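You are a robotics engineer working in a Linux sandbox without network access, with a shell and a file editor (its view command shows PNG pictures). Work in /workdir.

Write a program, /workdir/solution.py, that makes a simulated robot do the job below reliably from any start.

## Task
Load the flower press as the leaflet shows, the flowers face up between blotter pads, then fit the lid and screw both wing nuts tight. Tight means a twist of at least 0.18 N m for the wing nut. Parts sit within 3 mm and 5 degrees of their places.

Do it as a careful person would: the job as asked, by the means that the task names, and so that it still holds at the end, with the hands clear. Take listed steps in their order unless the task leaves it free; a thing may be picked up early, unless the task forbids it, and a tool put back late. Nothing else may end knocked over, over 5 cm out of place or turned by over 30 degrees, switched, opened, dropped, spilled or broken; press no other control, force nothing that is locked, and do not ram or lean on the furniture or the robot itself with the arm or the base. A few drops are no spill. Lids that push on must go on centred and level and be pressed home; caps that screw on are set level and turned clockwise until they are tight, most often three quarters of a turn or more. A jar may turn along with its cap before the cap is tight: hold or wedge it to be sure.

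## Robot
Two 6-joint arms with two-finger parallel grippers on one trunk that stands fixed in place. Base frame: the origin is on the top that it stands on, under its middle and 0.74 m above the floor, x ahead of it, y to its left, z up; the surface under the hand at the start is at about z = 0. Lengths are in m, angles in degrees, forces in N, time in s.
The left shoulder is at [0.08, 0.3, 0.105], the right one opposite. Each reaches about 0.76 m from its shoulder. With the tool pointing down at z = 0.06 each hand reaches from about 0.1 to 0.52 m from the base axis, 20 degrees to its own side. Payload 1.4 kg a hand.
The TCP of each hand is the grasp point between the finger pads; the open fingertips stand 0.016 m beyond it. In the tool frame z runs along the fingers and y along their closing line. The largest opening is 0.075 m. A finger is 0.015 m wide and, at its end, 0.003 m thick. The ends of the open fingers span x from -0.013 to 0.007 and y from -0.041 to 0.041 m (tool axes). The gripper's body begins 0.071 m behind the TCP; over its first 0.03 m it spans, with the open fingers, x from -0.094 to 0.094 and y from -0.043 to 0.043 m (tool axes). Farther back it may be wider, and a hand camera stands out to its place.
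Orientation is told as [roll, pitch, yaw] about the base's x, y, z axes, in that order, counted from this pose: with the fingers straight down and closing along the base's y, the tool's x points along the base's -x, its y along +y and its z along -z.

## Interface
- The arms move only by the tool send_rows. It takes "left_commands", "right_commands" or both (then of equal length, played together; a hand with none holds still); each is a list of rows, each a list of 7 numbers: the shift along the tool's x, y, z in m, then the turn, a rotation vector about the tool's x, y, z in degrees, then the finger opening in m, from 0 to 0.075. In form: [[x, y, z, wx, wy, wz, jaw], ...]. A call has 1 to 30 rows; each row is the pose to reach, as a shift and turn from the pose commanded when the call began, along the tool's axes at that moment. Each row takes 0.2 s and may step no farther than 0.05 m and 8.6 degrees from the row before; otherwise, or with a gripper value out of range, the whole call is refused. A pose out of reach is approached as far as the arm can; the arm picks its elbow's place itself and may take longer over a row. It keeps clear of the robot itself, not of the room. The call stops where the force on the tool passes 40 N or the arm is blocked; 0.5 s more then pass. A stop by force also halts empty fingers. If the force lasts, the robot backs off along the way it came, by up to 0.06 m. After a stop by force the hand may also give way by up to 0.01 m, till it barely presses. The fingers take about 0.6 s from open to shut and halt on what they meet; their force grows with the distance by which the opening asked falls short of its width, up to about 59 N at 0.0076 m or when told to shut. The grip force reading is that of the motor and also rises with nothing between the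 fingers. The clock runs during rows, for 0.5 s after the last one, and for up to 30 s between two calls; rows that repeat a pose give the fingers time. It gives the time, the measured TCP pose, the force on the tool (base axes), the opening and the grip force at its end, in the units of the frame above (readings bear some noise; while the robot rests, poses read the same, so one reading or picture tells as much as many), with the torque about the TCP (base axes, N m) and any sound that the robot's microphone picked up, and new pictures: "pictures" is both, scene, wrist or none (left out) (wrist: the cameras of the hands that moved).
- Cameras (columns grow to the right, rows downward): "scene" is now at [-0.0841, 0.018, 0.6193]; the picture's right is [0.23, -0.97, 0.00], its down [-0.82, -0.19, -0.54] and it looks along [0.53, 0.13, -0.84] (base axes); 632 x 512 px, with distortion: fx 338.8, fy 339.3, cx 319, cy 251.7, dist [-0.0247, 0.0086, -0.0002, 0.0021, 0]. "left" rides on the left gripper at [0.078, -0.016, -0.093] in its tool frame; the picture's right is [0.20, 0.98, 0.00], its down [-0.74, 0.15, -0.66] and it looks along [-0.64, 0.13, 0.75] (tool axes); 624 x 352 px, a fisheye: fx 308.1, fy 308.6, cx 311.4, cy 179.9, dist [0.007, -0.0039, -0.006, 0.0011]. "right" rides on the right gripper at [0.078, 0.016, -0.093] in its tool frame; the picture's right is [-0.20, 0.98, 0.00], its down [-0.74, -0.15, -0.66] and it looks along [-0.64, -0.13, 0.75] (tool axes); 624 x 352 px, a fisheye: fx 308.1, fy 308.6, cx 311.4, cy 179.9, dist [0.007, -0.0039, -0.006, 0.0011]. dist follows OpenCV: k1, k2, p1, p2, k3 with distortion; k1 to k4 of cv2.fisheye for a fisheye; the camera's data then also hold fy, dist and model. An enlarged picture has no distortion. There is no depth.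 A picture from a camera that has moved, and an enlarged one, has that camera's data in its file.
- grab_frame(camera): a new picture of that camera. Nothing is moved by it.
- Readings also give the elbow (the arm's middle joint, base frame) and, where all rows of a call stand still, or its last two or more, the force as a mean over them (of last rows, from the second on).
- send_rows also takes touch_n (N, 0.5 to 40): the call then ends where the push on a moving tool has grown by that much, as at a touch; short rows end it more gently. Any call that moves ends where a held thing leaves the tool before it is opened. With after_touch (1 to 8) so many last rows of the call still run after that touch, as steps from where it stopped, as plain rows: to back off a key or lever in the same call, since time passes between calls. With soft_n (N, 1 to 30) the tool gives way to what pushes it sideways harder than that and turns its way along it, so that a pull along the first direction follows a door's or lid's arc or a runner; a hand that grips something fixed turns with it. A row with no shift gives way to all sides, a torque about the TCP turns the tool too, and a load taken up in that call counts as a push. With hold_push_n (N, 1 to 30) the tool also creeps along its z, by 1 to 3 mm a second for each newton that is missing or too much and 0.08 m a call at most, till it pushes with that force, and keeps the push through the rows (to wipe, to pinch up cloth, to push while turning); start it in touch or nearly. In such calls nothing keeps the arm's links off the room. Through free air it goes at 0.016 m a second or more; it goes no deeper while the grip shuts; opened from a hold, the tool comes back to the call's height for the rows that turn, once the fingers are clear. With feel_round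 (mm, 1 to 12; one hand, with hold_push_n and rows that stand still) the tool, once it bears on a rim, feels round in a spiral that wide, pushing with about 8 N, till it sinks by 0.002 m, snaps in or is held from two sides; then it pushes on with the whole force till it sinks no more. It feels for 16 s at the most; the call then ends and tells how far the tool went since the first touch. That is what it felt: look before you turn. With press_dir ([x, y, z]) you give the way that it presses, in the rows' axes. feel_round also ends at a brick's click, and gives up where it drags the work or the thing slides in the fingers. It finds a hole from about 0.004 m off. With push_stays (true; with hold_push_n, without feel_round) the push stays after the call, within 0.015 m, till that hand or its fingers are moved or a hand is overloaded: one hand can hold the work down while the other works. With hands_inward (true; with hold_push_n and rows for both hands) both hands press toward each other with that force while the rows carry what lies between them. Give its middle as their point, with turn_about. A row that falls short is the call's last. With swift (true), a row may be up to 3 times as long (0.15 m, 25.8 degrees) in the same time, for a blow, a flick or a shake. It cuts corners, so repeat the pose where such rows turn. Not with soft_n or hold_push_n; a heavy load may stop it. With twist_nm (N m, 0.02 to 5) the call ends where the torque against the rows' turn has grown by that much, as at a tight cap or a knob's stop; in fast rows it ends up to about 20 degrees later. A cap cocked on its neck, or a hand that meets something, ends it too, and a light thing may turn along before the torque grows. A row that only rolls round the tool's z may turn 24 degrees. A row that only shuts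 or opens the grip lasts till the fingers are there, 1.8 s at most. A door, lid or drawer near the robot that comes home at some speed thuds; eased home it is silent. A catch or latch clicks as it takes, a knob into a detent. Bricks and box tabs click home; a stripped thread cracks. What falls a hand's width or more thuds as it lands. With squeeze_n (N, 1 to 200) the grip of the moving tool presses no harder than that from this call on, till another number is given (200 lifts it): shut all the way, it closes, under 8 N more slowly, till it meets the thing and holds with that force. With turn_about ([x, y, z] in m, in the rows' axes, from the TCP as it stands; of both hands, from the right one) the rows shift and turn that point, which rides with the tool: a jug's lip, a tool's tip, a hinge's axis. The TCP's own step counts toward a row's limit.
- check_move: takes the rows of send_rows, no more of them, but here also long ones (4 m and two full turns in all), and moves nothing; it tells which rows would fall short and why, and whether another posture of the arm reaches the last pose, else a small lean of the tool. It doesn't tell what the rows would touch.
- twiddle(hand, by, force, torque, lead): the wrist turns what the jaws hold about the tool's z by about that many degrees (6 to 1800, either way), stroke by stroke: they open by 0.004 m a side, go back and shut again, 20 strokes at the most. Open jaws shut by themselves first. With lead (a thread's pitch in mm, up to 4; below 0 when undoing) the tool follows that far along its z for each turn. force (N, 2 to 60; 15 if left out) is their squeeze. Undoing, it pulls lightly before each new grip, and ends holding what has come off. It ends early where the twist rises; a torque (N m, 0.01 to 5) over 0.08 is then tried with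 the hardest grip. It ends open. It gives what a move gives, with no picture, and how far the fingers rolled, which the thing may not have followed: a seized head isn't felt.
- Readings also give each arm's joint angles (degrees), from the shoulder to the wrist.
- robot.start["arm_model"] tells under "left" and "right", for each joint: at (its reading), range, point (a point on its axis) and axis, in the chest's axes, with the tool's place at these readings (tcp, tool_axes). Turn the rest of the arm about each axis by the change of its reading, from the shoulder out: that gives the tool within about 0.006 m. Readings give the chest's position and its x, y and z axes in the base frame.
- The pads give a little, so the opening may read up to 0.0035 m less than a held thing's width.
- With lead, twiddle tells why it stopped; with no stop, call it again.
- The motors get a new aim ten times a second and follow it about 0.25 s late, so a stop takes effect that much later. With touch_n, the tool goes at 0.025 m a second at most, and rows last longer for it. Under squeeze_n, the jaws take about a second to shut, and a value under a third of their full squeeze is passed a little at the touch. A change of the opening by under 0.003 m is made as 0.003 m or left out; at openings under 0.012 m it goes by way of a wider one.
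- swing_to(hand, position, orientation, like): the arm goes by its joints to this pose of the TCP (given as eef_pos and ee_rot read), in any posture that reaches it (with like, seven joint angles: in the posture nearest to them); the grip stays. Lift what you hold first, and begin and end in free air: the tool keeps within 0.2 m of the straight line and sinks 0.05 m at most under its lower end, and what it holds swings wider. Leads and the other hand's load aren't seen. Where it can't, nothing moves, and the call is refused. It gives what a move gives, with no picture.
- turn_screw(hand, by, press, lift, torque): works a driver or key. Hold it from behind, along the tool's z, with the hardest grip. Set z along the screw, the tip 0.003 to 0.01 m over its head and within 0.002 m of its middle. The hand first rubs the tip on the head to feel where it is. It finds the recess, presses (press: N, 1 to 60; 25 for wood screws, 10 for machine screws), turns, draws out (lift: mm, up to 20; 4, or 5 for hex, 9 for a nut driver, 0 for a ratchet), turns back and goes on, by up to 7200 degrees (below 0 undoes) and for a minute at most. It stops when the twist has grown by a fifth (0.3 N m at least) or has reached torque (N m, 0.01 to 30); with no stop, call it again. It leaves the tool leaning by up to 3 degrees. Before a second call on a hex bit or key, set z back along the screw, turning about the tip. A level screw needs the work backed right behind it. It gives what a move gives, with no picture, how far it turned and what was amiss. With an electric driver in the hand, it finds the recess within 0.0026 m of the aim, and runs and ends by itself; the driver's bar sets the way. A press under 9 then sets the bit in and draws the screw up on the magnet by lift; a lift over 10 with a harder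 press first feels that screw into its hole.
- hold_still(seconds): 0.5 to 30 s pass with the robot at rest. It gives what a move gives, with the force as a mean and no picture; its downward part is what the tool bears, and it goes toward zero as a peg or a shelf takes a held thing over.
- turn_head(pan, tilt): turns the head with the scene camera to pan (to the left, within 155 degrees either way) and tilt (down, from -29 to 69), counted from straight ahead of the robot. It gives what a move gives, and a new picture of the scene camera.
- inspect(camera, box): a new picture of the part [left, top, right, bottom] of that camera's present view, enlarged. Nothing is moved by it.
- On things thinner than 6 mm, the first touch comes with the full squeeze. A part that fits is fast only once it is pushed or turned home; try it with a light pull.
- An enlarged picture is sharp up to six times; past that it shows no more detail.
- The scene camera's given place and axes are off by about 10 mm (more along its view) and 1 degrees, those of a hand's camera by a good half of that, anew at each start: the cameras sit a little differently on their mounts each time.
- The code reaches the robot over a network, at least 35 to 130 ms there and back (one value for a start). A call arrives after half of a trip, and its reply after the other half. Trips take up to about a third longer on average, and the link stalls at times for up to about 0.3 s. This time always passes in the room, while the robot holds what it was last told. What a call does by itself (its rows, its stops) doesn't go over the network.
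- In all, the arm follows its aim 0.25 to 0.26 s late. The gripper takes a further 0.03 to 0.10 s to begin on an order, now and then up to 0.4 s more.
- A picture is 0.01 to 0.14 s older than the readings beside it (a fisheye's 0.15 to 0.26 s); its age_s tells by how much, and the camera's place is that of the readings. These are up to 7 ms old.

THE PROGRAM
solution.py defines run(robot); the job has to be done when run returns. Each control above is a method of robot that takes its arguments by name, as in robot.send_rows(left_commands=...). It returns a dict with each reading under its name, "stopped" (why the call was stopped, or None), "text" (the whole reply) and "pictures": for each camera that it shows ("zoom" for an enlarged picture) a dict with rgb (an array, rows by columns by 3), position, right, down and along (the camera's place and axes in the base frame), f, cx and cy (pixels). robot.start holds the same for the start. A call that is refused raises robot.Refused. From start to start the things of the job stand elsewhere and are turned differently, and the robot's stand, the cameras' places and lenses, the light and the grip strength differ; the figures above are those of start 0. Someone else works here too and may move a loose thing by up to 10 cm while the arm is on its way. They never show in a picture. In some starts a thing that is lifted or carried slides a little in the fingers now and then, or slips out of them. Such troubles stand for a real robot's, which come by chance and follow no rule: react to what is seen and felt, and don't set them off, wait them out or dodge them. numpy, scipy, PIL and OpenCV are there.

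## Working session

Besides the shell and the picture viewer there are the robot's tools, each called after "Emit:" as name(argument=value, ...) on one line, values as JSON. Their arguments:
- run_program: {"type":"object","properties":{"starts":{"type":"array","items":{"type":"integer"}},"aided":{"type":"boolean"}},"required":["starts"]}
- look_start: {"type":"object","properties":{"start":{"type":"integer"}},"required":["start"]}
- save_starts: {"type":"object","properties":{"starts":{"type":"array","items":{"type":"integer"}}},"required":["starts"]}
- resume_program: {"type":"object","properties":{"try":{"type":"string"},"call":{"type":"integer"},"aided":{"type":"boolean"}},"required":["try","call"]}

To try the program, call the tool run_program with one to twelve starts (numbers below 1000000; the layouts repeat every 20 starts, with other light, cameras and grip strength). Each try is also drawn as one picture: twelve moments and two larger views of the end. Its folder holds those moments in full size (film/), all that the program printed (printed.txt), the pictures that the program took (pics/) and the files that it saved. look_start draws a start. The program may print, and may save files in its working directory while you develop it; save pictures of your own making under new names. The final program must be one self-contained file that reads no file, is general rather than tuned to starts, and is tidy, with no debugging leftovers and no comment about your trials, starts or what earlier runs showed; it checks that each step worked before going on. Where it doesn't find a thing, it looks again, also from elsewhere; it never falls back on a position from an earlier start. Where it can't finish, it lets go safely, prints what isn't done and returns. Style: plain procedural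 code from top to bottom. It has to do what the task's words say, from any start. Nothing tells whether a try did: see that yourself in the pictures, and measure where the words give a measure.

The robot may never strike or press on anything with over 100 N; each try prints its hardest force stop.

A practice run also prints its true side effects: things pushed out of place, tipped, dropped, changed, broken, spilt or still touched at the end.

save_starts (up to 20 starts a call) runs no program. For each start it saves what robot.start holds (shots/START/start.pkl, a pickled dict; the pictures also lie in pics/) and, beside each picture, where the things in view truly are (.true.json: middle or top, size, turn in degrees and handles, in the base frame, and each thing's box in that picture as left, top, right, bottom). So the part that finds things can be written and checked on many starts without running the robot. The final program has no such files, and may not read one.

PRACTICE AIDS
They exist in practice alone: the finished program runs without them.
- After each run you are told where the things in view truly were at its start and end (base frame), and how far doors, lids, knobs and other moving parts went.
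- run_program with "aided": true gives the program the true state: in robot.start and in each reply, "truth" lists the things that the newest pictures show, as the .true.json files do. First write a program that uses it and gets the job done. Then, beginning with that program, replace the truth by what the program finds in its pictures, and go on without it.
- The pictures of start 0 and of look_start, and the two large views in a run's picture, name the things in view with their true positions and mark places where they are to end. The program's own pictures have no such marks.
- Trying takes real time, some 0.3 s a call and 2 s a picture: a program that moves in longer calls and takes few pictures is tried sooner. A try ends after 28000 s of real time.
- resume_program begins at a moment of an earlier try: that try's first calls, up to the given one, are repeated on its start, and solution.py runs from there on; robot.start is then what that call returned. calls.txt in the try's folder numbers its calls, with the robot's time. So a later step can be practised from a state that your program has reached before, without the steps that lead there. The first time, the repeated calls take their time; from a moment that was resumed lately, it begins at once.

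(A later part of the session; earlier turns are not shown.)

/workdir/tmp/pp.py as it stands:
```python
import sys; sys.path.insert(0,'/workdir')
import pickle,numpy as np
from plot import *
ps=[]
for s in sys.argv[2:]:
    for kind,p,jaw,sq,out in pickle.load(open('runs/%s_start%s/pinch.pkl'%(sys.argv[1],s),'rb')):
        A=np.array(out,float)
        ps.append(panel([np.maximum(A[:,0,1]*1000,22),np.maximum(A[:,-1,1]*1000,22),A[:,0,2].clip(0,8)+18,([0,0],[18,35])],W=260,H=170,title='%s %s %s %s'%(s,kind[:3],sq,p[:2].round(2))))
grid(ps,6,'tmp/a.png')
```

Emit:
run_program(starts=[10,15,14,7,0,8])

```text
start 10: the program ran to its end; ended at 1254 s after 552 calls; force stops 0; side effects: press aster0 broken; press aster1 broken; press daisy1 broken; picture: runs/033_start10/film.png
truly, at the start (base frame, m): press base middle [0.327, 0.12, 0.052], turned -90.0 degrees; blotter pad middle [0.191, 0.36, 0.019], turned -90.0 degrees; yellow chrysanthemum head middle [0.184, 0.008, 0.013], turned 10.0 degrees; yellow chrysanthemum head middle [0.319, -0.218, 0.013], turned -19.0 degrees; yellow chrysanthemum head middle [0.322, -0.122, 0.013], turned -89.0 degrees; blotter pad middle [0.275, 0.36, 0.019], turned -90.0 degrees; purple aster head middle [0.209, -0.126, 0.013], turned -105.0 degrees; purple aster head middle [0.351, -0.026, 0.013], turned 96.0 degrees; purple aster head middle [0.487, -0.215, 0.011], turned -129.0 degrees; blotter pad middle [0.359, 0.36, 0.019], turned -90.0 degrees; pink daisy head middle [0.418, -0.178, 0.013], turned 129.0 degrees; pink daisy head middle [0.216, -0.052, 0.013], turned 103.0 degrees; pink daisy head middle [0.434, -0.076, 0.013], turned -77.0 degrees; blotter pad middle [0.443, 0.36, 0.019], turned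 -90.0 degrees; press lid middle [0.439, 0.12, 0.014], turned -90.0 degrees; wing nut middle [0.217, 0.17, 0.017], turned -110.0 degrees
truly, at the end (base frame, m): press base middle [0.327, 0.12, 0.052], turned -90.0 degrees; blotter pad middle [0.191, 0.36, 0.019], turned -90.0 degrees; yellow chrysanthemum head middle [0.184, 0.007, 0.013], turned 9.0 degrees; yellow chrysanthemum head middle [0.321, -0.217, 0.013], turned -27.0 degrees; yellow chrysanthemum head middle [0.32, -0.123, 0.013], turned -101.0 degrees; blotter pad middle [0.275, 0.36, 0.019], turned -90.0 degrees; purple aster head middle [0.21, -0.128, 0.013], turned -115.0 degrees; purple aster head middle [0.352, -0.027, 0.013], turned 98.0 degrees; purple aster head middle [0.487, -0.215, 0.011], turned -129.0 degrees; blotter pad middle [0.359, 0.36, 0.019], turned -90.0 degrees; pink daisy head middle [0.418, -0.178, 0.013], turned 129.0 degrees; pink daisy head middle [0.216, -0.052, 0.013], turned 100.0 degrees; pink daisy head middle [0.434, -0.076, 0.013], turned -77.0 degrees; blotter pad middle [0.443, 0.36, 0.019], turned -90.0 degrees; press lid middle [0.439, 0.12, 0.014], turned -90.0 degrees; wing nut middle [0.217, 0.17, 0.017], turned -110.0 degrees

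start 15: the program ran to its end; ended at 1085 s after 472 calls; force stops 0; side effects: press aster1 broken; press daisy2 broken; picture: runs/033_start15/film.png
truly, at the start (base frame, m): press base middle [0.327, 0.12, 0.052], turned -90.0 degrees; blotter pad middle [0.191, 0.36, 0.019], turned -90.0 degrees; yellow chrysanthemum head middle [0.171, -0.012, 0.013], turned -117.0 degrees; yellow chrysanthemum head middle [0.372, -0.198, 0.013], turned -67.0 degrees; yellow chrysanthemum head middle [0.407, -0.121, 0.013], turned -86.0 degrees; blotter pad middle [0.275, 0.36, 0.019], turned -90.0 degrees; purple aster head middle [0.237, -0.113, 0.013], turned -39.0 degrees; purple aster head middle [0.318, -0.098, 0.013], turned 44.0 degrees; purple aster head middle [0.464, -0.235, 0.011], turned 26.0 degrees; blotter pad middle [0.359, 0.36, 0.019], turned -90.0 degrees; pink daisy head middle [0.207, -0.184, 0.013], turned 26.0 degrees; pink daisy head middle [0.492, -0.157, 0.009], turned 26.0 degrees; pink daisy head middle [0.402, -0.049, 0.013], turned -164.0 degrees; blotter pad middle [0.443, 0.36, 0.019], turned -90.0 degrees; press lid middle [0.439, 0.12, 0.014], turned -90.0 degrees; wing nut middle [0.202, 0.179, 0.017], turned -12.0 degrees
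truly, at the end (base frame, m): press base middle [0.327, 0.12, 0.052], turned -90.0 degrees; blotter pad middle [0.191, 0.36, 0.019], turned -90.0 degrees; yellow chrysanthemum head middle [0.171, -0.012, 0.013], turned -117.0 degrees; yellow chrysanthemum head middle [0.373, -0.198, 0.013], turned -66.0 degrees; yellow chrysanthemum head middle [0.453, -0.064, 0.013], turned -86.0 degrees; blotter pad middle [0.275, 0.36, 0.019], turned -90.0 degrees; purple aster head middle [0.238, -0.114, 0.013], turned -37.0 degrees; purple aster head middle [0.318, -0.099, 0.013], turned 58.0 degrees; purple aster head middle [0.464, -0.236, 0.01], turned 26.0 degrees; blotter pad middle [0.359, 0.36, 0.019], turned -90.0 degrees; pink daisy head middle [0.207, -0.183, 0.013], turned 27.0 degrees; pink daisy head middle [0.493, -0.157, 0.009], turned 26.0 degrees; pink daisy head middle [0.401, -0.049, 0.013], turned -159.0 degrees; blotter pad middle [0.443, 0.36, 0.019], turned -90.0 degrees; press lid middle [0.439, 0.12, 0.014], turned -90.0 degrees; wing nut middle [0.202, 0.179, 0.017], turned -12.0 degrees

start 14: the program ran to its end; ended at 1247 s after 545 calls; force stops 0; side effects: press daisy0 broken; picture: runs/033_start14/film.png
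truly, at the start (base frame, m): press base middle [0.327, 0.12, 0.052], turned -90.0 degrees; blotter pad middle [0.191, 0.36, 0.019], turned -90.0 degrees; yellow chrysanthemum head middle [0.232, -0.041, 0.013], turned -180.0 degrees; yellow chrysanthemum head middle [0.344, -0.216, 0.013], turned 115.0 degrees; yellow chrysanthemum head middle [0.473, -0.147, 0.013], turned 6.0 degrees; blotter pad middle [0.275, 0.36, 0.019], turned -90.0 degrees; purple aster head middle [0.217, -0.092, 0.013], turned -1.0 degrees; purple aster head middle [0.309, -0.026, 0.013], turned 169.0 degrees; purple aster head middle [0.47, -0.229, 0.013], turned 130.0 degrees; blotter pad middle [0.359, 0.36, 0.019], turned -90.0 degrees; pink daisy head middle [0.216, -0.174, 0.013], turned 96.0 degrees; pink daisy head middle [0.394, -0.139, 0.013], turned 25.0 degrees; pink daisy head middle [0.43, -0.043, 0.013], turned 22.0 degrees; blotter pad middle [0.443, 0.36, 0.019], turned -90.0 degrees; press lid middle [0.439, 0.12, 0.014], turned -90.0 degrees; wing nut middle [0.217, 0.17, 0.017], turned -110.0 degrees
truly, at the end (base frame, m): press base middle [0.327, 0.12, 0.052], turned -90.0 degrees; blotter pad middle [0.191, 0.36, 0.019], turned -90.0 degrees; yellow chrysanthemum head middle [0.233, -0.044, 0.013], turned -169.0 degrees; yellow chrysanthemum head middle [0.344, -0.216, 0.013], turned 115.0 degrees; yellow chrysanthemum head middle [0.473, -0.147, 0.013], turned 6.0 degrees; blotter pad middle [0.275, 0.36, 0.019], turned -90.0 degrees; purple aster head middle [0.218, -0.094, 0.013], turned 6.0 degrees; purple aster head middle [0.311, -0.027, 0.013], turned 177.0 degrees; purple aster head middle [0.47, -0.229, 0.013], turned 130.0 degrees; blotter pad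 middle [0.359, 0.36, 0.019], turned -90.0 degrees; pink daisy head middle [0.219, -0.172, 0.013], turned 83.0 degrees; pink daisy head middle [0.394, -0.138, 0.013], turned 25.0 degrees; pink daisy head middle [0.431, -0.045, 0.013], turned 34.0 degrees; blotter pad middle [0.443, 0.36, 0.019], turned -90.0 degrees; press lid middle [0.439, 0.12, 0.014], turned -90.0 degrees; wing nut middle [0.217, 0.17, 0.017], turned -110.0 degrees

start 7: the program ran to its end; ended at 1122 s after 475 calls; force stops 0; side effects: press aster1 broken; press daisy0 broken; press daisy1 broken; picture: runs/033_start7/film.png
truly, at the start (base frame, m): press base middle [0.335, 0.102, 0.052], turned -91.0 degrees; blotter pad middle [0.191, 0.36, 0.019], turned -90.0 degrees; yellow chrysanthemum head middle [0.163, 0.003, 0.013], turned 13.0 degrees; yellow chrysanthemum head middle [0.293, -0.242, 0.009], turned -174.0 degrees; yellow chrysanthemum head middle [0.457, -0.132, 0.013], turned 89.0 degrees; blotter pad middle [0.275, 0.36, 0.019], turned -90.0 degrees; purple aster head middle [0.358, -0.241, 0.009], turned 91.0 degrees; purple aster head middle [0.317, -0.045, 0.013], turned 8.0 degrees; purple aster head middle [0.473, -0.189, 0.013], turned 156.0 degrees; blotter pad middle [0.359, 0.36, 0.019], turned -90.0 degrees; pink daisy head middle [0.255, -0.053, 0.013], turned -22.0 degrees; pink daisy head middle [0.289, -0.118, 0.013], turned -136.0 degrees; pink daisy head middle [0.448, -0.058, 0.013], turned -28.0 degrees; blotter pad middle [0.443, 0.36, 0.019], turned -90.0 degrees; press lid middle [0.439, 0.12, 0.014], turned -90.0 degrees; wing nut middle [0.204, 0.154, 0.017], turned 84.0 degrees
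truly, at the end (base frame, m): press base middle [0.335, 0.102, 0.052], turned -91.0 degrees; blotter pad middle [0.191, 0.36, 0.019], turned -90.0 degrees; yellow chrysanthemum head middle [0.163, 0.002, 0.013], turned 12.0 degrees; yellow chrysanthemum head middle [0.299, -0.249, 0.005], turned -172.0 degrees; yellow chrysanthemum head middle [0.457, -0.132, 0.013], turned 89.0 degrees; blotter pad middle [0.275, 0.36, 0.019], turned -90.0 degrees; purple aster head middle [0.358, -0.241, 0.009], turned 91.0 degrees; purple aster head middle [0.318, -0.046, 0.013], turned 7.0 degrees; purple aster head middle [0.473, -0.189, 0.013], turned 156.0 degrees; blotter pad middle [0.359, 0.36, 0.019], turned -90.0 degrees; pink daisy head middle [0.253, -0.055, 0.013], turned -36.0 degrees; pink daisy head middle [0.29, -0.121, 0.013], turned -126.0 degrees; pink daisy head middle [0.376, -0.034, 0.013], turned -28.0 degrees; blotter pad middle [0.443, 0.36, 0.019], turned -90.0 degrees; press lid middle [0.439, 0.12, 0.014], turned -90.0 degrees; wing nut middle [0.204, 0.154, 0.017], turned 84.0 degrees

start 0: the program ran to its end; ended at 1115 s after 475 calls; force stops 0; side effects: press daisy0 broken; picture: runs/033_start0/film.png
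truly, at the start (base frame, m): press base middle [0.327, 0.12, 0.052], turned -90.0 degrees; blotter pad middle [0.191, 0.36, 0.019], turned -90.0 degrees; yellow chrysanthemum head middle [0.218, -0.026, 0.013], turned 138.0 degrees; yellow chrysanthemum head middle [0.493, -0.238, 0.008], turned -89.0 degrees; yellow chrysanthemum head middle [0.149, 0.006, 0.011], turned -134.0 degrees; blotter pad middle [0.275, 0.36, 0.019], turned -90.0 degrees; purple aster head middle [0.377, -0.24, 0.009], turned 158.0 degrees; purple aster head middle [0.335, -0.025, 0.013], turned -74.0 degrees; purple aster head middle [0.478, -0.151, 0.013], turned -167.0 degrees; blotter pad middle [0.359, 0.36, 0.019], turned -90.0 degrees; pink daisy head middle [0.385, -0.174, 0.013], turned -83.0 degrees; pink daisy head middle [0.322, -0.117, 0.013], turned 149.0 degrees; pink daisy head middle [0.418, -0.074, 0.013], turned 89.0 degrees; blotter pad middle [0.443, 0.36, 0.019], turned -90.0 degrees; press lid middle [0.439, 0.12, 0.014], turned -90.0 degrees; wing nut middle [0.219, 0.153, 0.017], turned -133.0 degrees
truly, at the end (base frame, m): press base middle [0.327, 0.12, 0.052], turned -90.0 degrees; blotter pad middle [0.191, 0.36, 0.019], turned -90.0 degrees; yellow chrysanthemum head middle [0.218, -0.027, 0.013], turned 131.0 degrees; yellow chrysanthemum head middle [0.493, -0.239, 0.008], turned -89.0 degrees; yellow chrysanthemum head middle [0.142, 0.004, 0.009], turned -132.0 degrees; blotter pad middle [0.275, 0.36, 0.019], turned -90.0 degrees; purple aster head middle [0.377, -0.24, 0.009], turned 158.0 degrees; purple aster head middle [0.336, -0.025, 0.013], turned -69.0 degrees; purple aster head middle [0.478, -0.151, 0.013], turned -167.0 degrees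; blotter pad middle [0.359, 0.36, 0.019], turned -90.0 degrees; pink daisy head middle [0.387, -0.173, 0.013], turned -83.0 degrees; pink daisy head middle [0.292, -0.171, 0.013], turned 148.0 degrees; pink daisy head middle [0.42, -0.072, 0.013], turned 83.0 degrees; blotter pad middle [0.443, 0.36, 0.019], turned -90.0 degrees; press lid middle [0.439, 0.12, 0.014], turned -90.0 degrees; wing nut middle [0.219, 0.153, 0.017], turned -133.0 degrees
s[-1]] * 2 + [motor + lag_along(arm, 0)], **options)
    ~~~~^^^^^^^^^^^^^^^^^^^^^^^^^^^^^^^^^^^^^^^^^^^^^^^^^^^^^^^^^^^^^^^^^^^^^^^^^^^^^
  File "/workdir/core.py", line 376, in play
    raise Mishap(arm.reply["stopped"] or "the %s hand fell short" % arm.name)
core.Mishap: the left hand fell short

start 8: the program ran to its end; ended at 1087 s after 469 calls; force stops 0; side effects: none; picture: runs/033_start8/film.png
truly, at the start (base frame, m): press base middle [0.327, 0.12, 0.052], turned -90.0 degrees; blotter pad middle [0.191, 0.36, 0.019], turned -90.0 degrees; yellow chrysanthemum head middle [0.257, -0.024, 0.013], turned -18.0 degrees; yellow chrysanthemum head middle [0.491, -0.204, 0.009], turned -90.0 degrees; yellow chrysanthemum head middle [0.407, -0.121, 0.013], turned -86.0 degrees; blotter pad middle [0.275, 0.36, 0.019], turned -90.0 degrees; purple aster head middle [0.478, -0.141, 0.013], turned -85.0 degrees; purple aster head middle [0.317, -0.045, 0.013], turned 8.0 degrees; purple aster head middle [0.403, -0.241, 0.009], turned 8.0 degrees; blotter pad middle [0.359, 0.36, 0.019], turned -90.0 degrees; pink daisy head middle [0.375, -0.183, 0.013], turned -76.0 degrees; pink daisy head middle [0.322, -0.117, 0.013], turned 149.0 degrees; pink daisy head middle [0.402, -0.049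, 0.013], turned -164.0 degrees; blotter pad middle [0.443, 0.36, 0.019], turned -90.0 degrees; press lid middle [0.439, 0.12, 0.014], turned -90.0 degrees; wing nut middle [0.217, 0.17, 0.017], turned -110.0 degrees
truly, at the end (base frame, m): press base middle [0.327, 0.12, 0.052], turned -90.0 degrees; blotter pad middle [0.191, 0.36, 0.019], turned -90.0 degrees; yellow chrysanthemum head middle [0.259, -0.024, 0.013], turned -14.0 degrees; yellow chrysanthemum head middle [0.491, -0.204, 0.009], turned -90.0 degrees; yellow chrysanthemum head middle [0.406, -0.121, 0.013], turned -79.0 degrees; blotter pad middle [0.275, 0.36, 0.019], turned -90.0 degrees; purple aster head middle [0.478, -0.141, 0.013], turned -85.0 degrees; purple aster head middle [0.318, -0.046, 0.013], turned 2.0 degrees; purple aster head middle [0.403, -0.241, 0.009], turned 8.0 degrees; blotter pad middle [0.359, 0.36, 0.019], turned -90.0 degrees; pink daisy head middle [0.376, -0.183, 0.013], turned -77.0 degrees; pink daisy head middle [0.232, -0.13, 0.013], turned 149.0 degrees; pink daisy head middle [0.4, -0.048, 0.013], turned -149.0 degrees; blotter pad middle [0.443, 0.36, 0.019], turned -90.0 degrees; press lid middle [0.439, 0.12, 0.014], turned -90.0 degrees; wing nut middle [0.217, 0.17, 0.017], turned -110.0 degrees
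```

```bash
cd /workdir; python3 tmp/pp.py 033 10 15 14 7 8; grep -E "FAIL|!!" runs/033_start0/dbg.txt | cut -c1-330 | tail -4
```

```text
[47 121s] FAIL the flower is no longer where it was
[475 1186s] !! call 475 send_rows None [('left hand out of reach, approached as far as the arm can', "row 9 (row 9: the arm would meet the robot's body; short by 0.016 m and 1.0 degrees)")]
```

View /workdir/tmp/a.png

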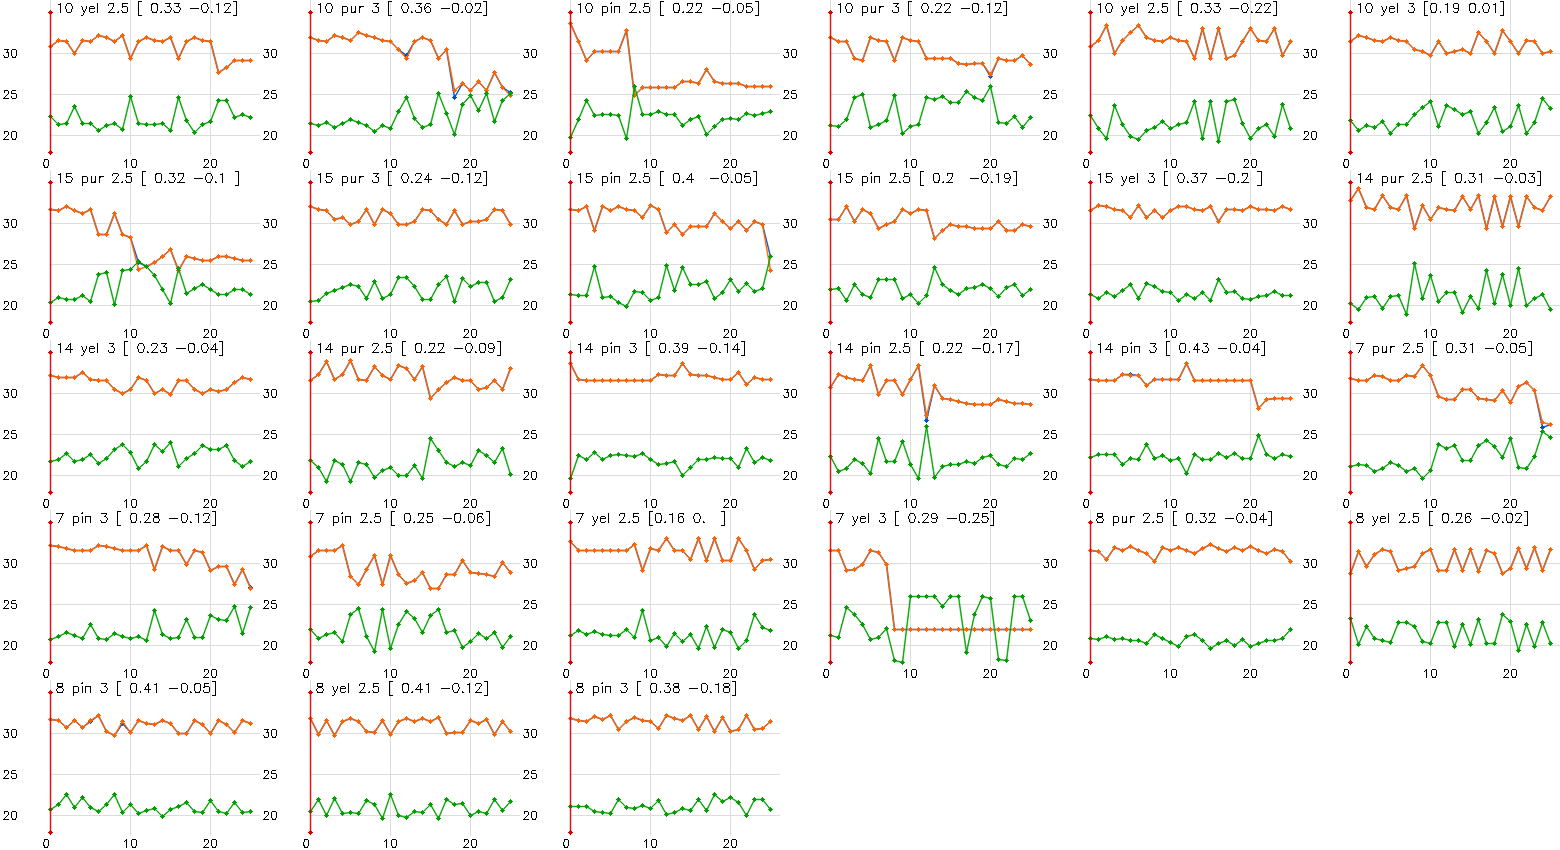

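```bash
cd /workdir && wc -l src/*.py && cat build.sh && cat tmp/sol_all.py
```

```text
    56 src/00_head.py
    80 src/10_geom.py
   345 src/20_arm.py
   138 src/30_cam.py
   147 src/40_edges.py
   190 src/45_small.py
   211 src/50_calib.py
   231 src/55_bench.py
   222 src/60_slabs.py
   206 src/70_flowers.py
   356 src/80_nuts.py
    63 src/90_run.py
  2245 total
#!/bin/bash
cd /workdir && cat src/*.py | python3 -c "import sys; print(sys.stdin.read().rstrip())" > core.py && python3 -c "import core"
import sys; sys.path.insert(0,'/workdir')
from devrun import *
def things(tr): return tr['things'] if isinstance(tr,dict) else tr
def report(tag,r):
    tr=things(r.get('truth') or [])
    base=[t for t in tr if t['name']=='press base']
    if not base: return dbg('TRUE',tag,'no base',len(tr))
    B=level(*base[0]['centre'][:2],0,base[0]['yaw']*DEG); out=[]
    if B[:2,0]@job.press[:2,0]<0: B=B@level(0,0,0,np.pi)
    for t in sorted(tr,key=lambda t:(round(t['centre'][2]*200),apply(inverse(B),t['centre'])[0])):
        p=(apply(inverse(B),t['centre'])*1000).round().astype(int); n=t['name'].split()
        if 'head' in n: out.append('%s%d,%d%s'%(n[0][:2],p[0],p[1],'' if not t['tilt'] else 't%d'%t['tilt']))
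        elif 'nut' in n: out.append('NUT%d z%d %d'%(np.sign(p[0]),p[2],(t['yaw']-base[0]['yaw'])%360))
        elif 'lid' in n or 'pad' in n: out.append('[%d,%d z%d]'%tuple(p))
    dbg('TRUE',tag,'t%.0f'%r['time'] if 'time' in r else '','base',base[0]['centre'][:2],base[0]['yaw'],' '.join(out))
def side_pose():
    arm=job.right
    for back in (0,0.015,0.03):
        p=np.array([0.16+back,-0.09,0.09]); yaw=np.arctan2(*(job.press[:2,3]-p[:2])[::-1])
        T=pose(hand_axes(yaw,30*DEG),p)
        if reach(arm,T) is not None and reach(arm,raised(T,0.04)) is not None:
            travel(arm,T,step=0.04); arm.parked=True; job.side=True; return
def side_look(tag):
    pts=apply(job.press,box_corners(0.115,0.045,-0.015,0.085))
    try:
        v=hand_view(job.right,pts); keep('side',v,T=job.press); report(tag,job.robot.last)
    except Exception as e: dbg('side failed',e)
def main(R):
    job.side=False
    spy('take_stock',lambda r:(dbg('misfit',job.misfit.round(1)),checkpoint('cal')))
    spy('add_slab',lambda r,kind:checkpoint('%s%d'%(kind,round(job.stack*1000))))
    _af=core.add_flowers
    def af(colour):
        _af(colour); checkpoint('%s_%d'%(colour,R.n))
    core.add_flowers=af
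    _sd=core.screw_down
    def sd(side,z):
        dbg('SCREW',side,'%.1f'%(z*1000)); _sd(side,z); checkpoint('nut_%d'%R.n)
        if len(job.nuts_on)==2:
            if not job.side: side_pose()
            side_look('after %d z %.1f %s'%(side,job.nuts_on[side].z*1000,job.nuts_on[side].tight))
    core.screw_down=sd
    core.run(R)
    if not job.side: side_pose()
    side_look('end')
    for k in range(2):
        R.hold_still(seconds=20); side_look('wait')
def run(robot): guarded(robot,main)
```

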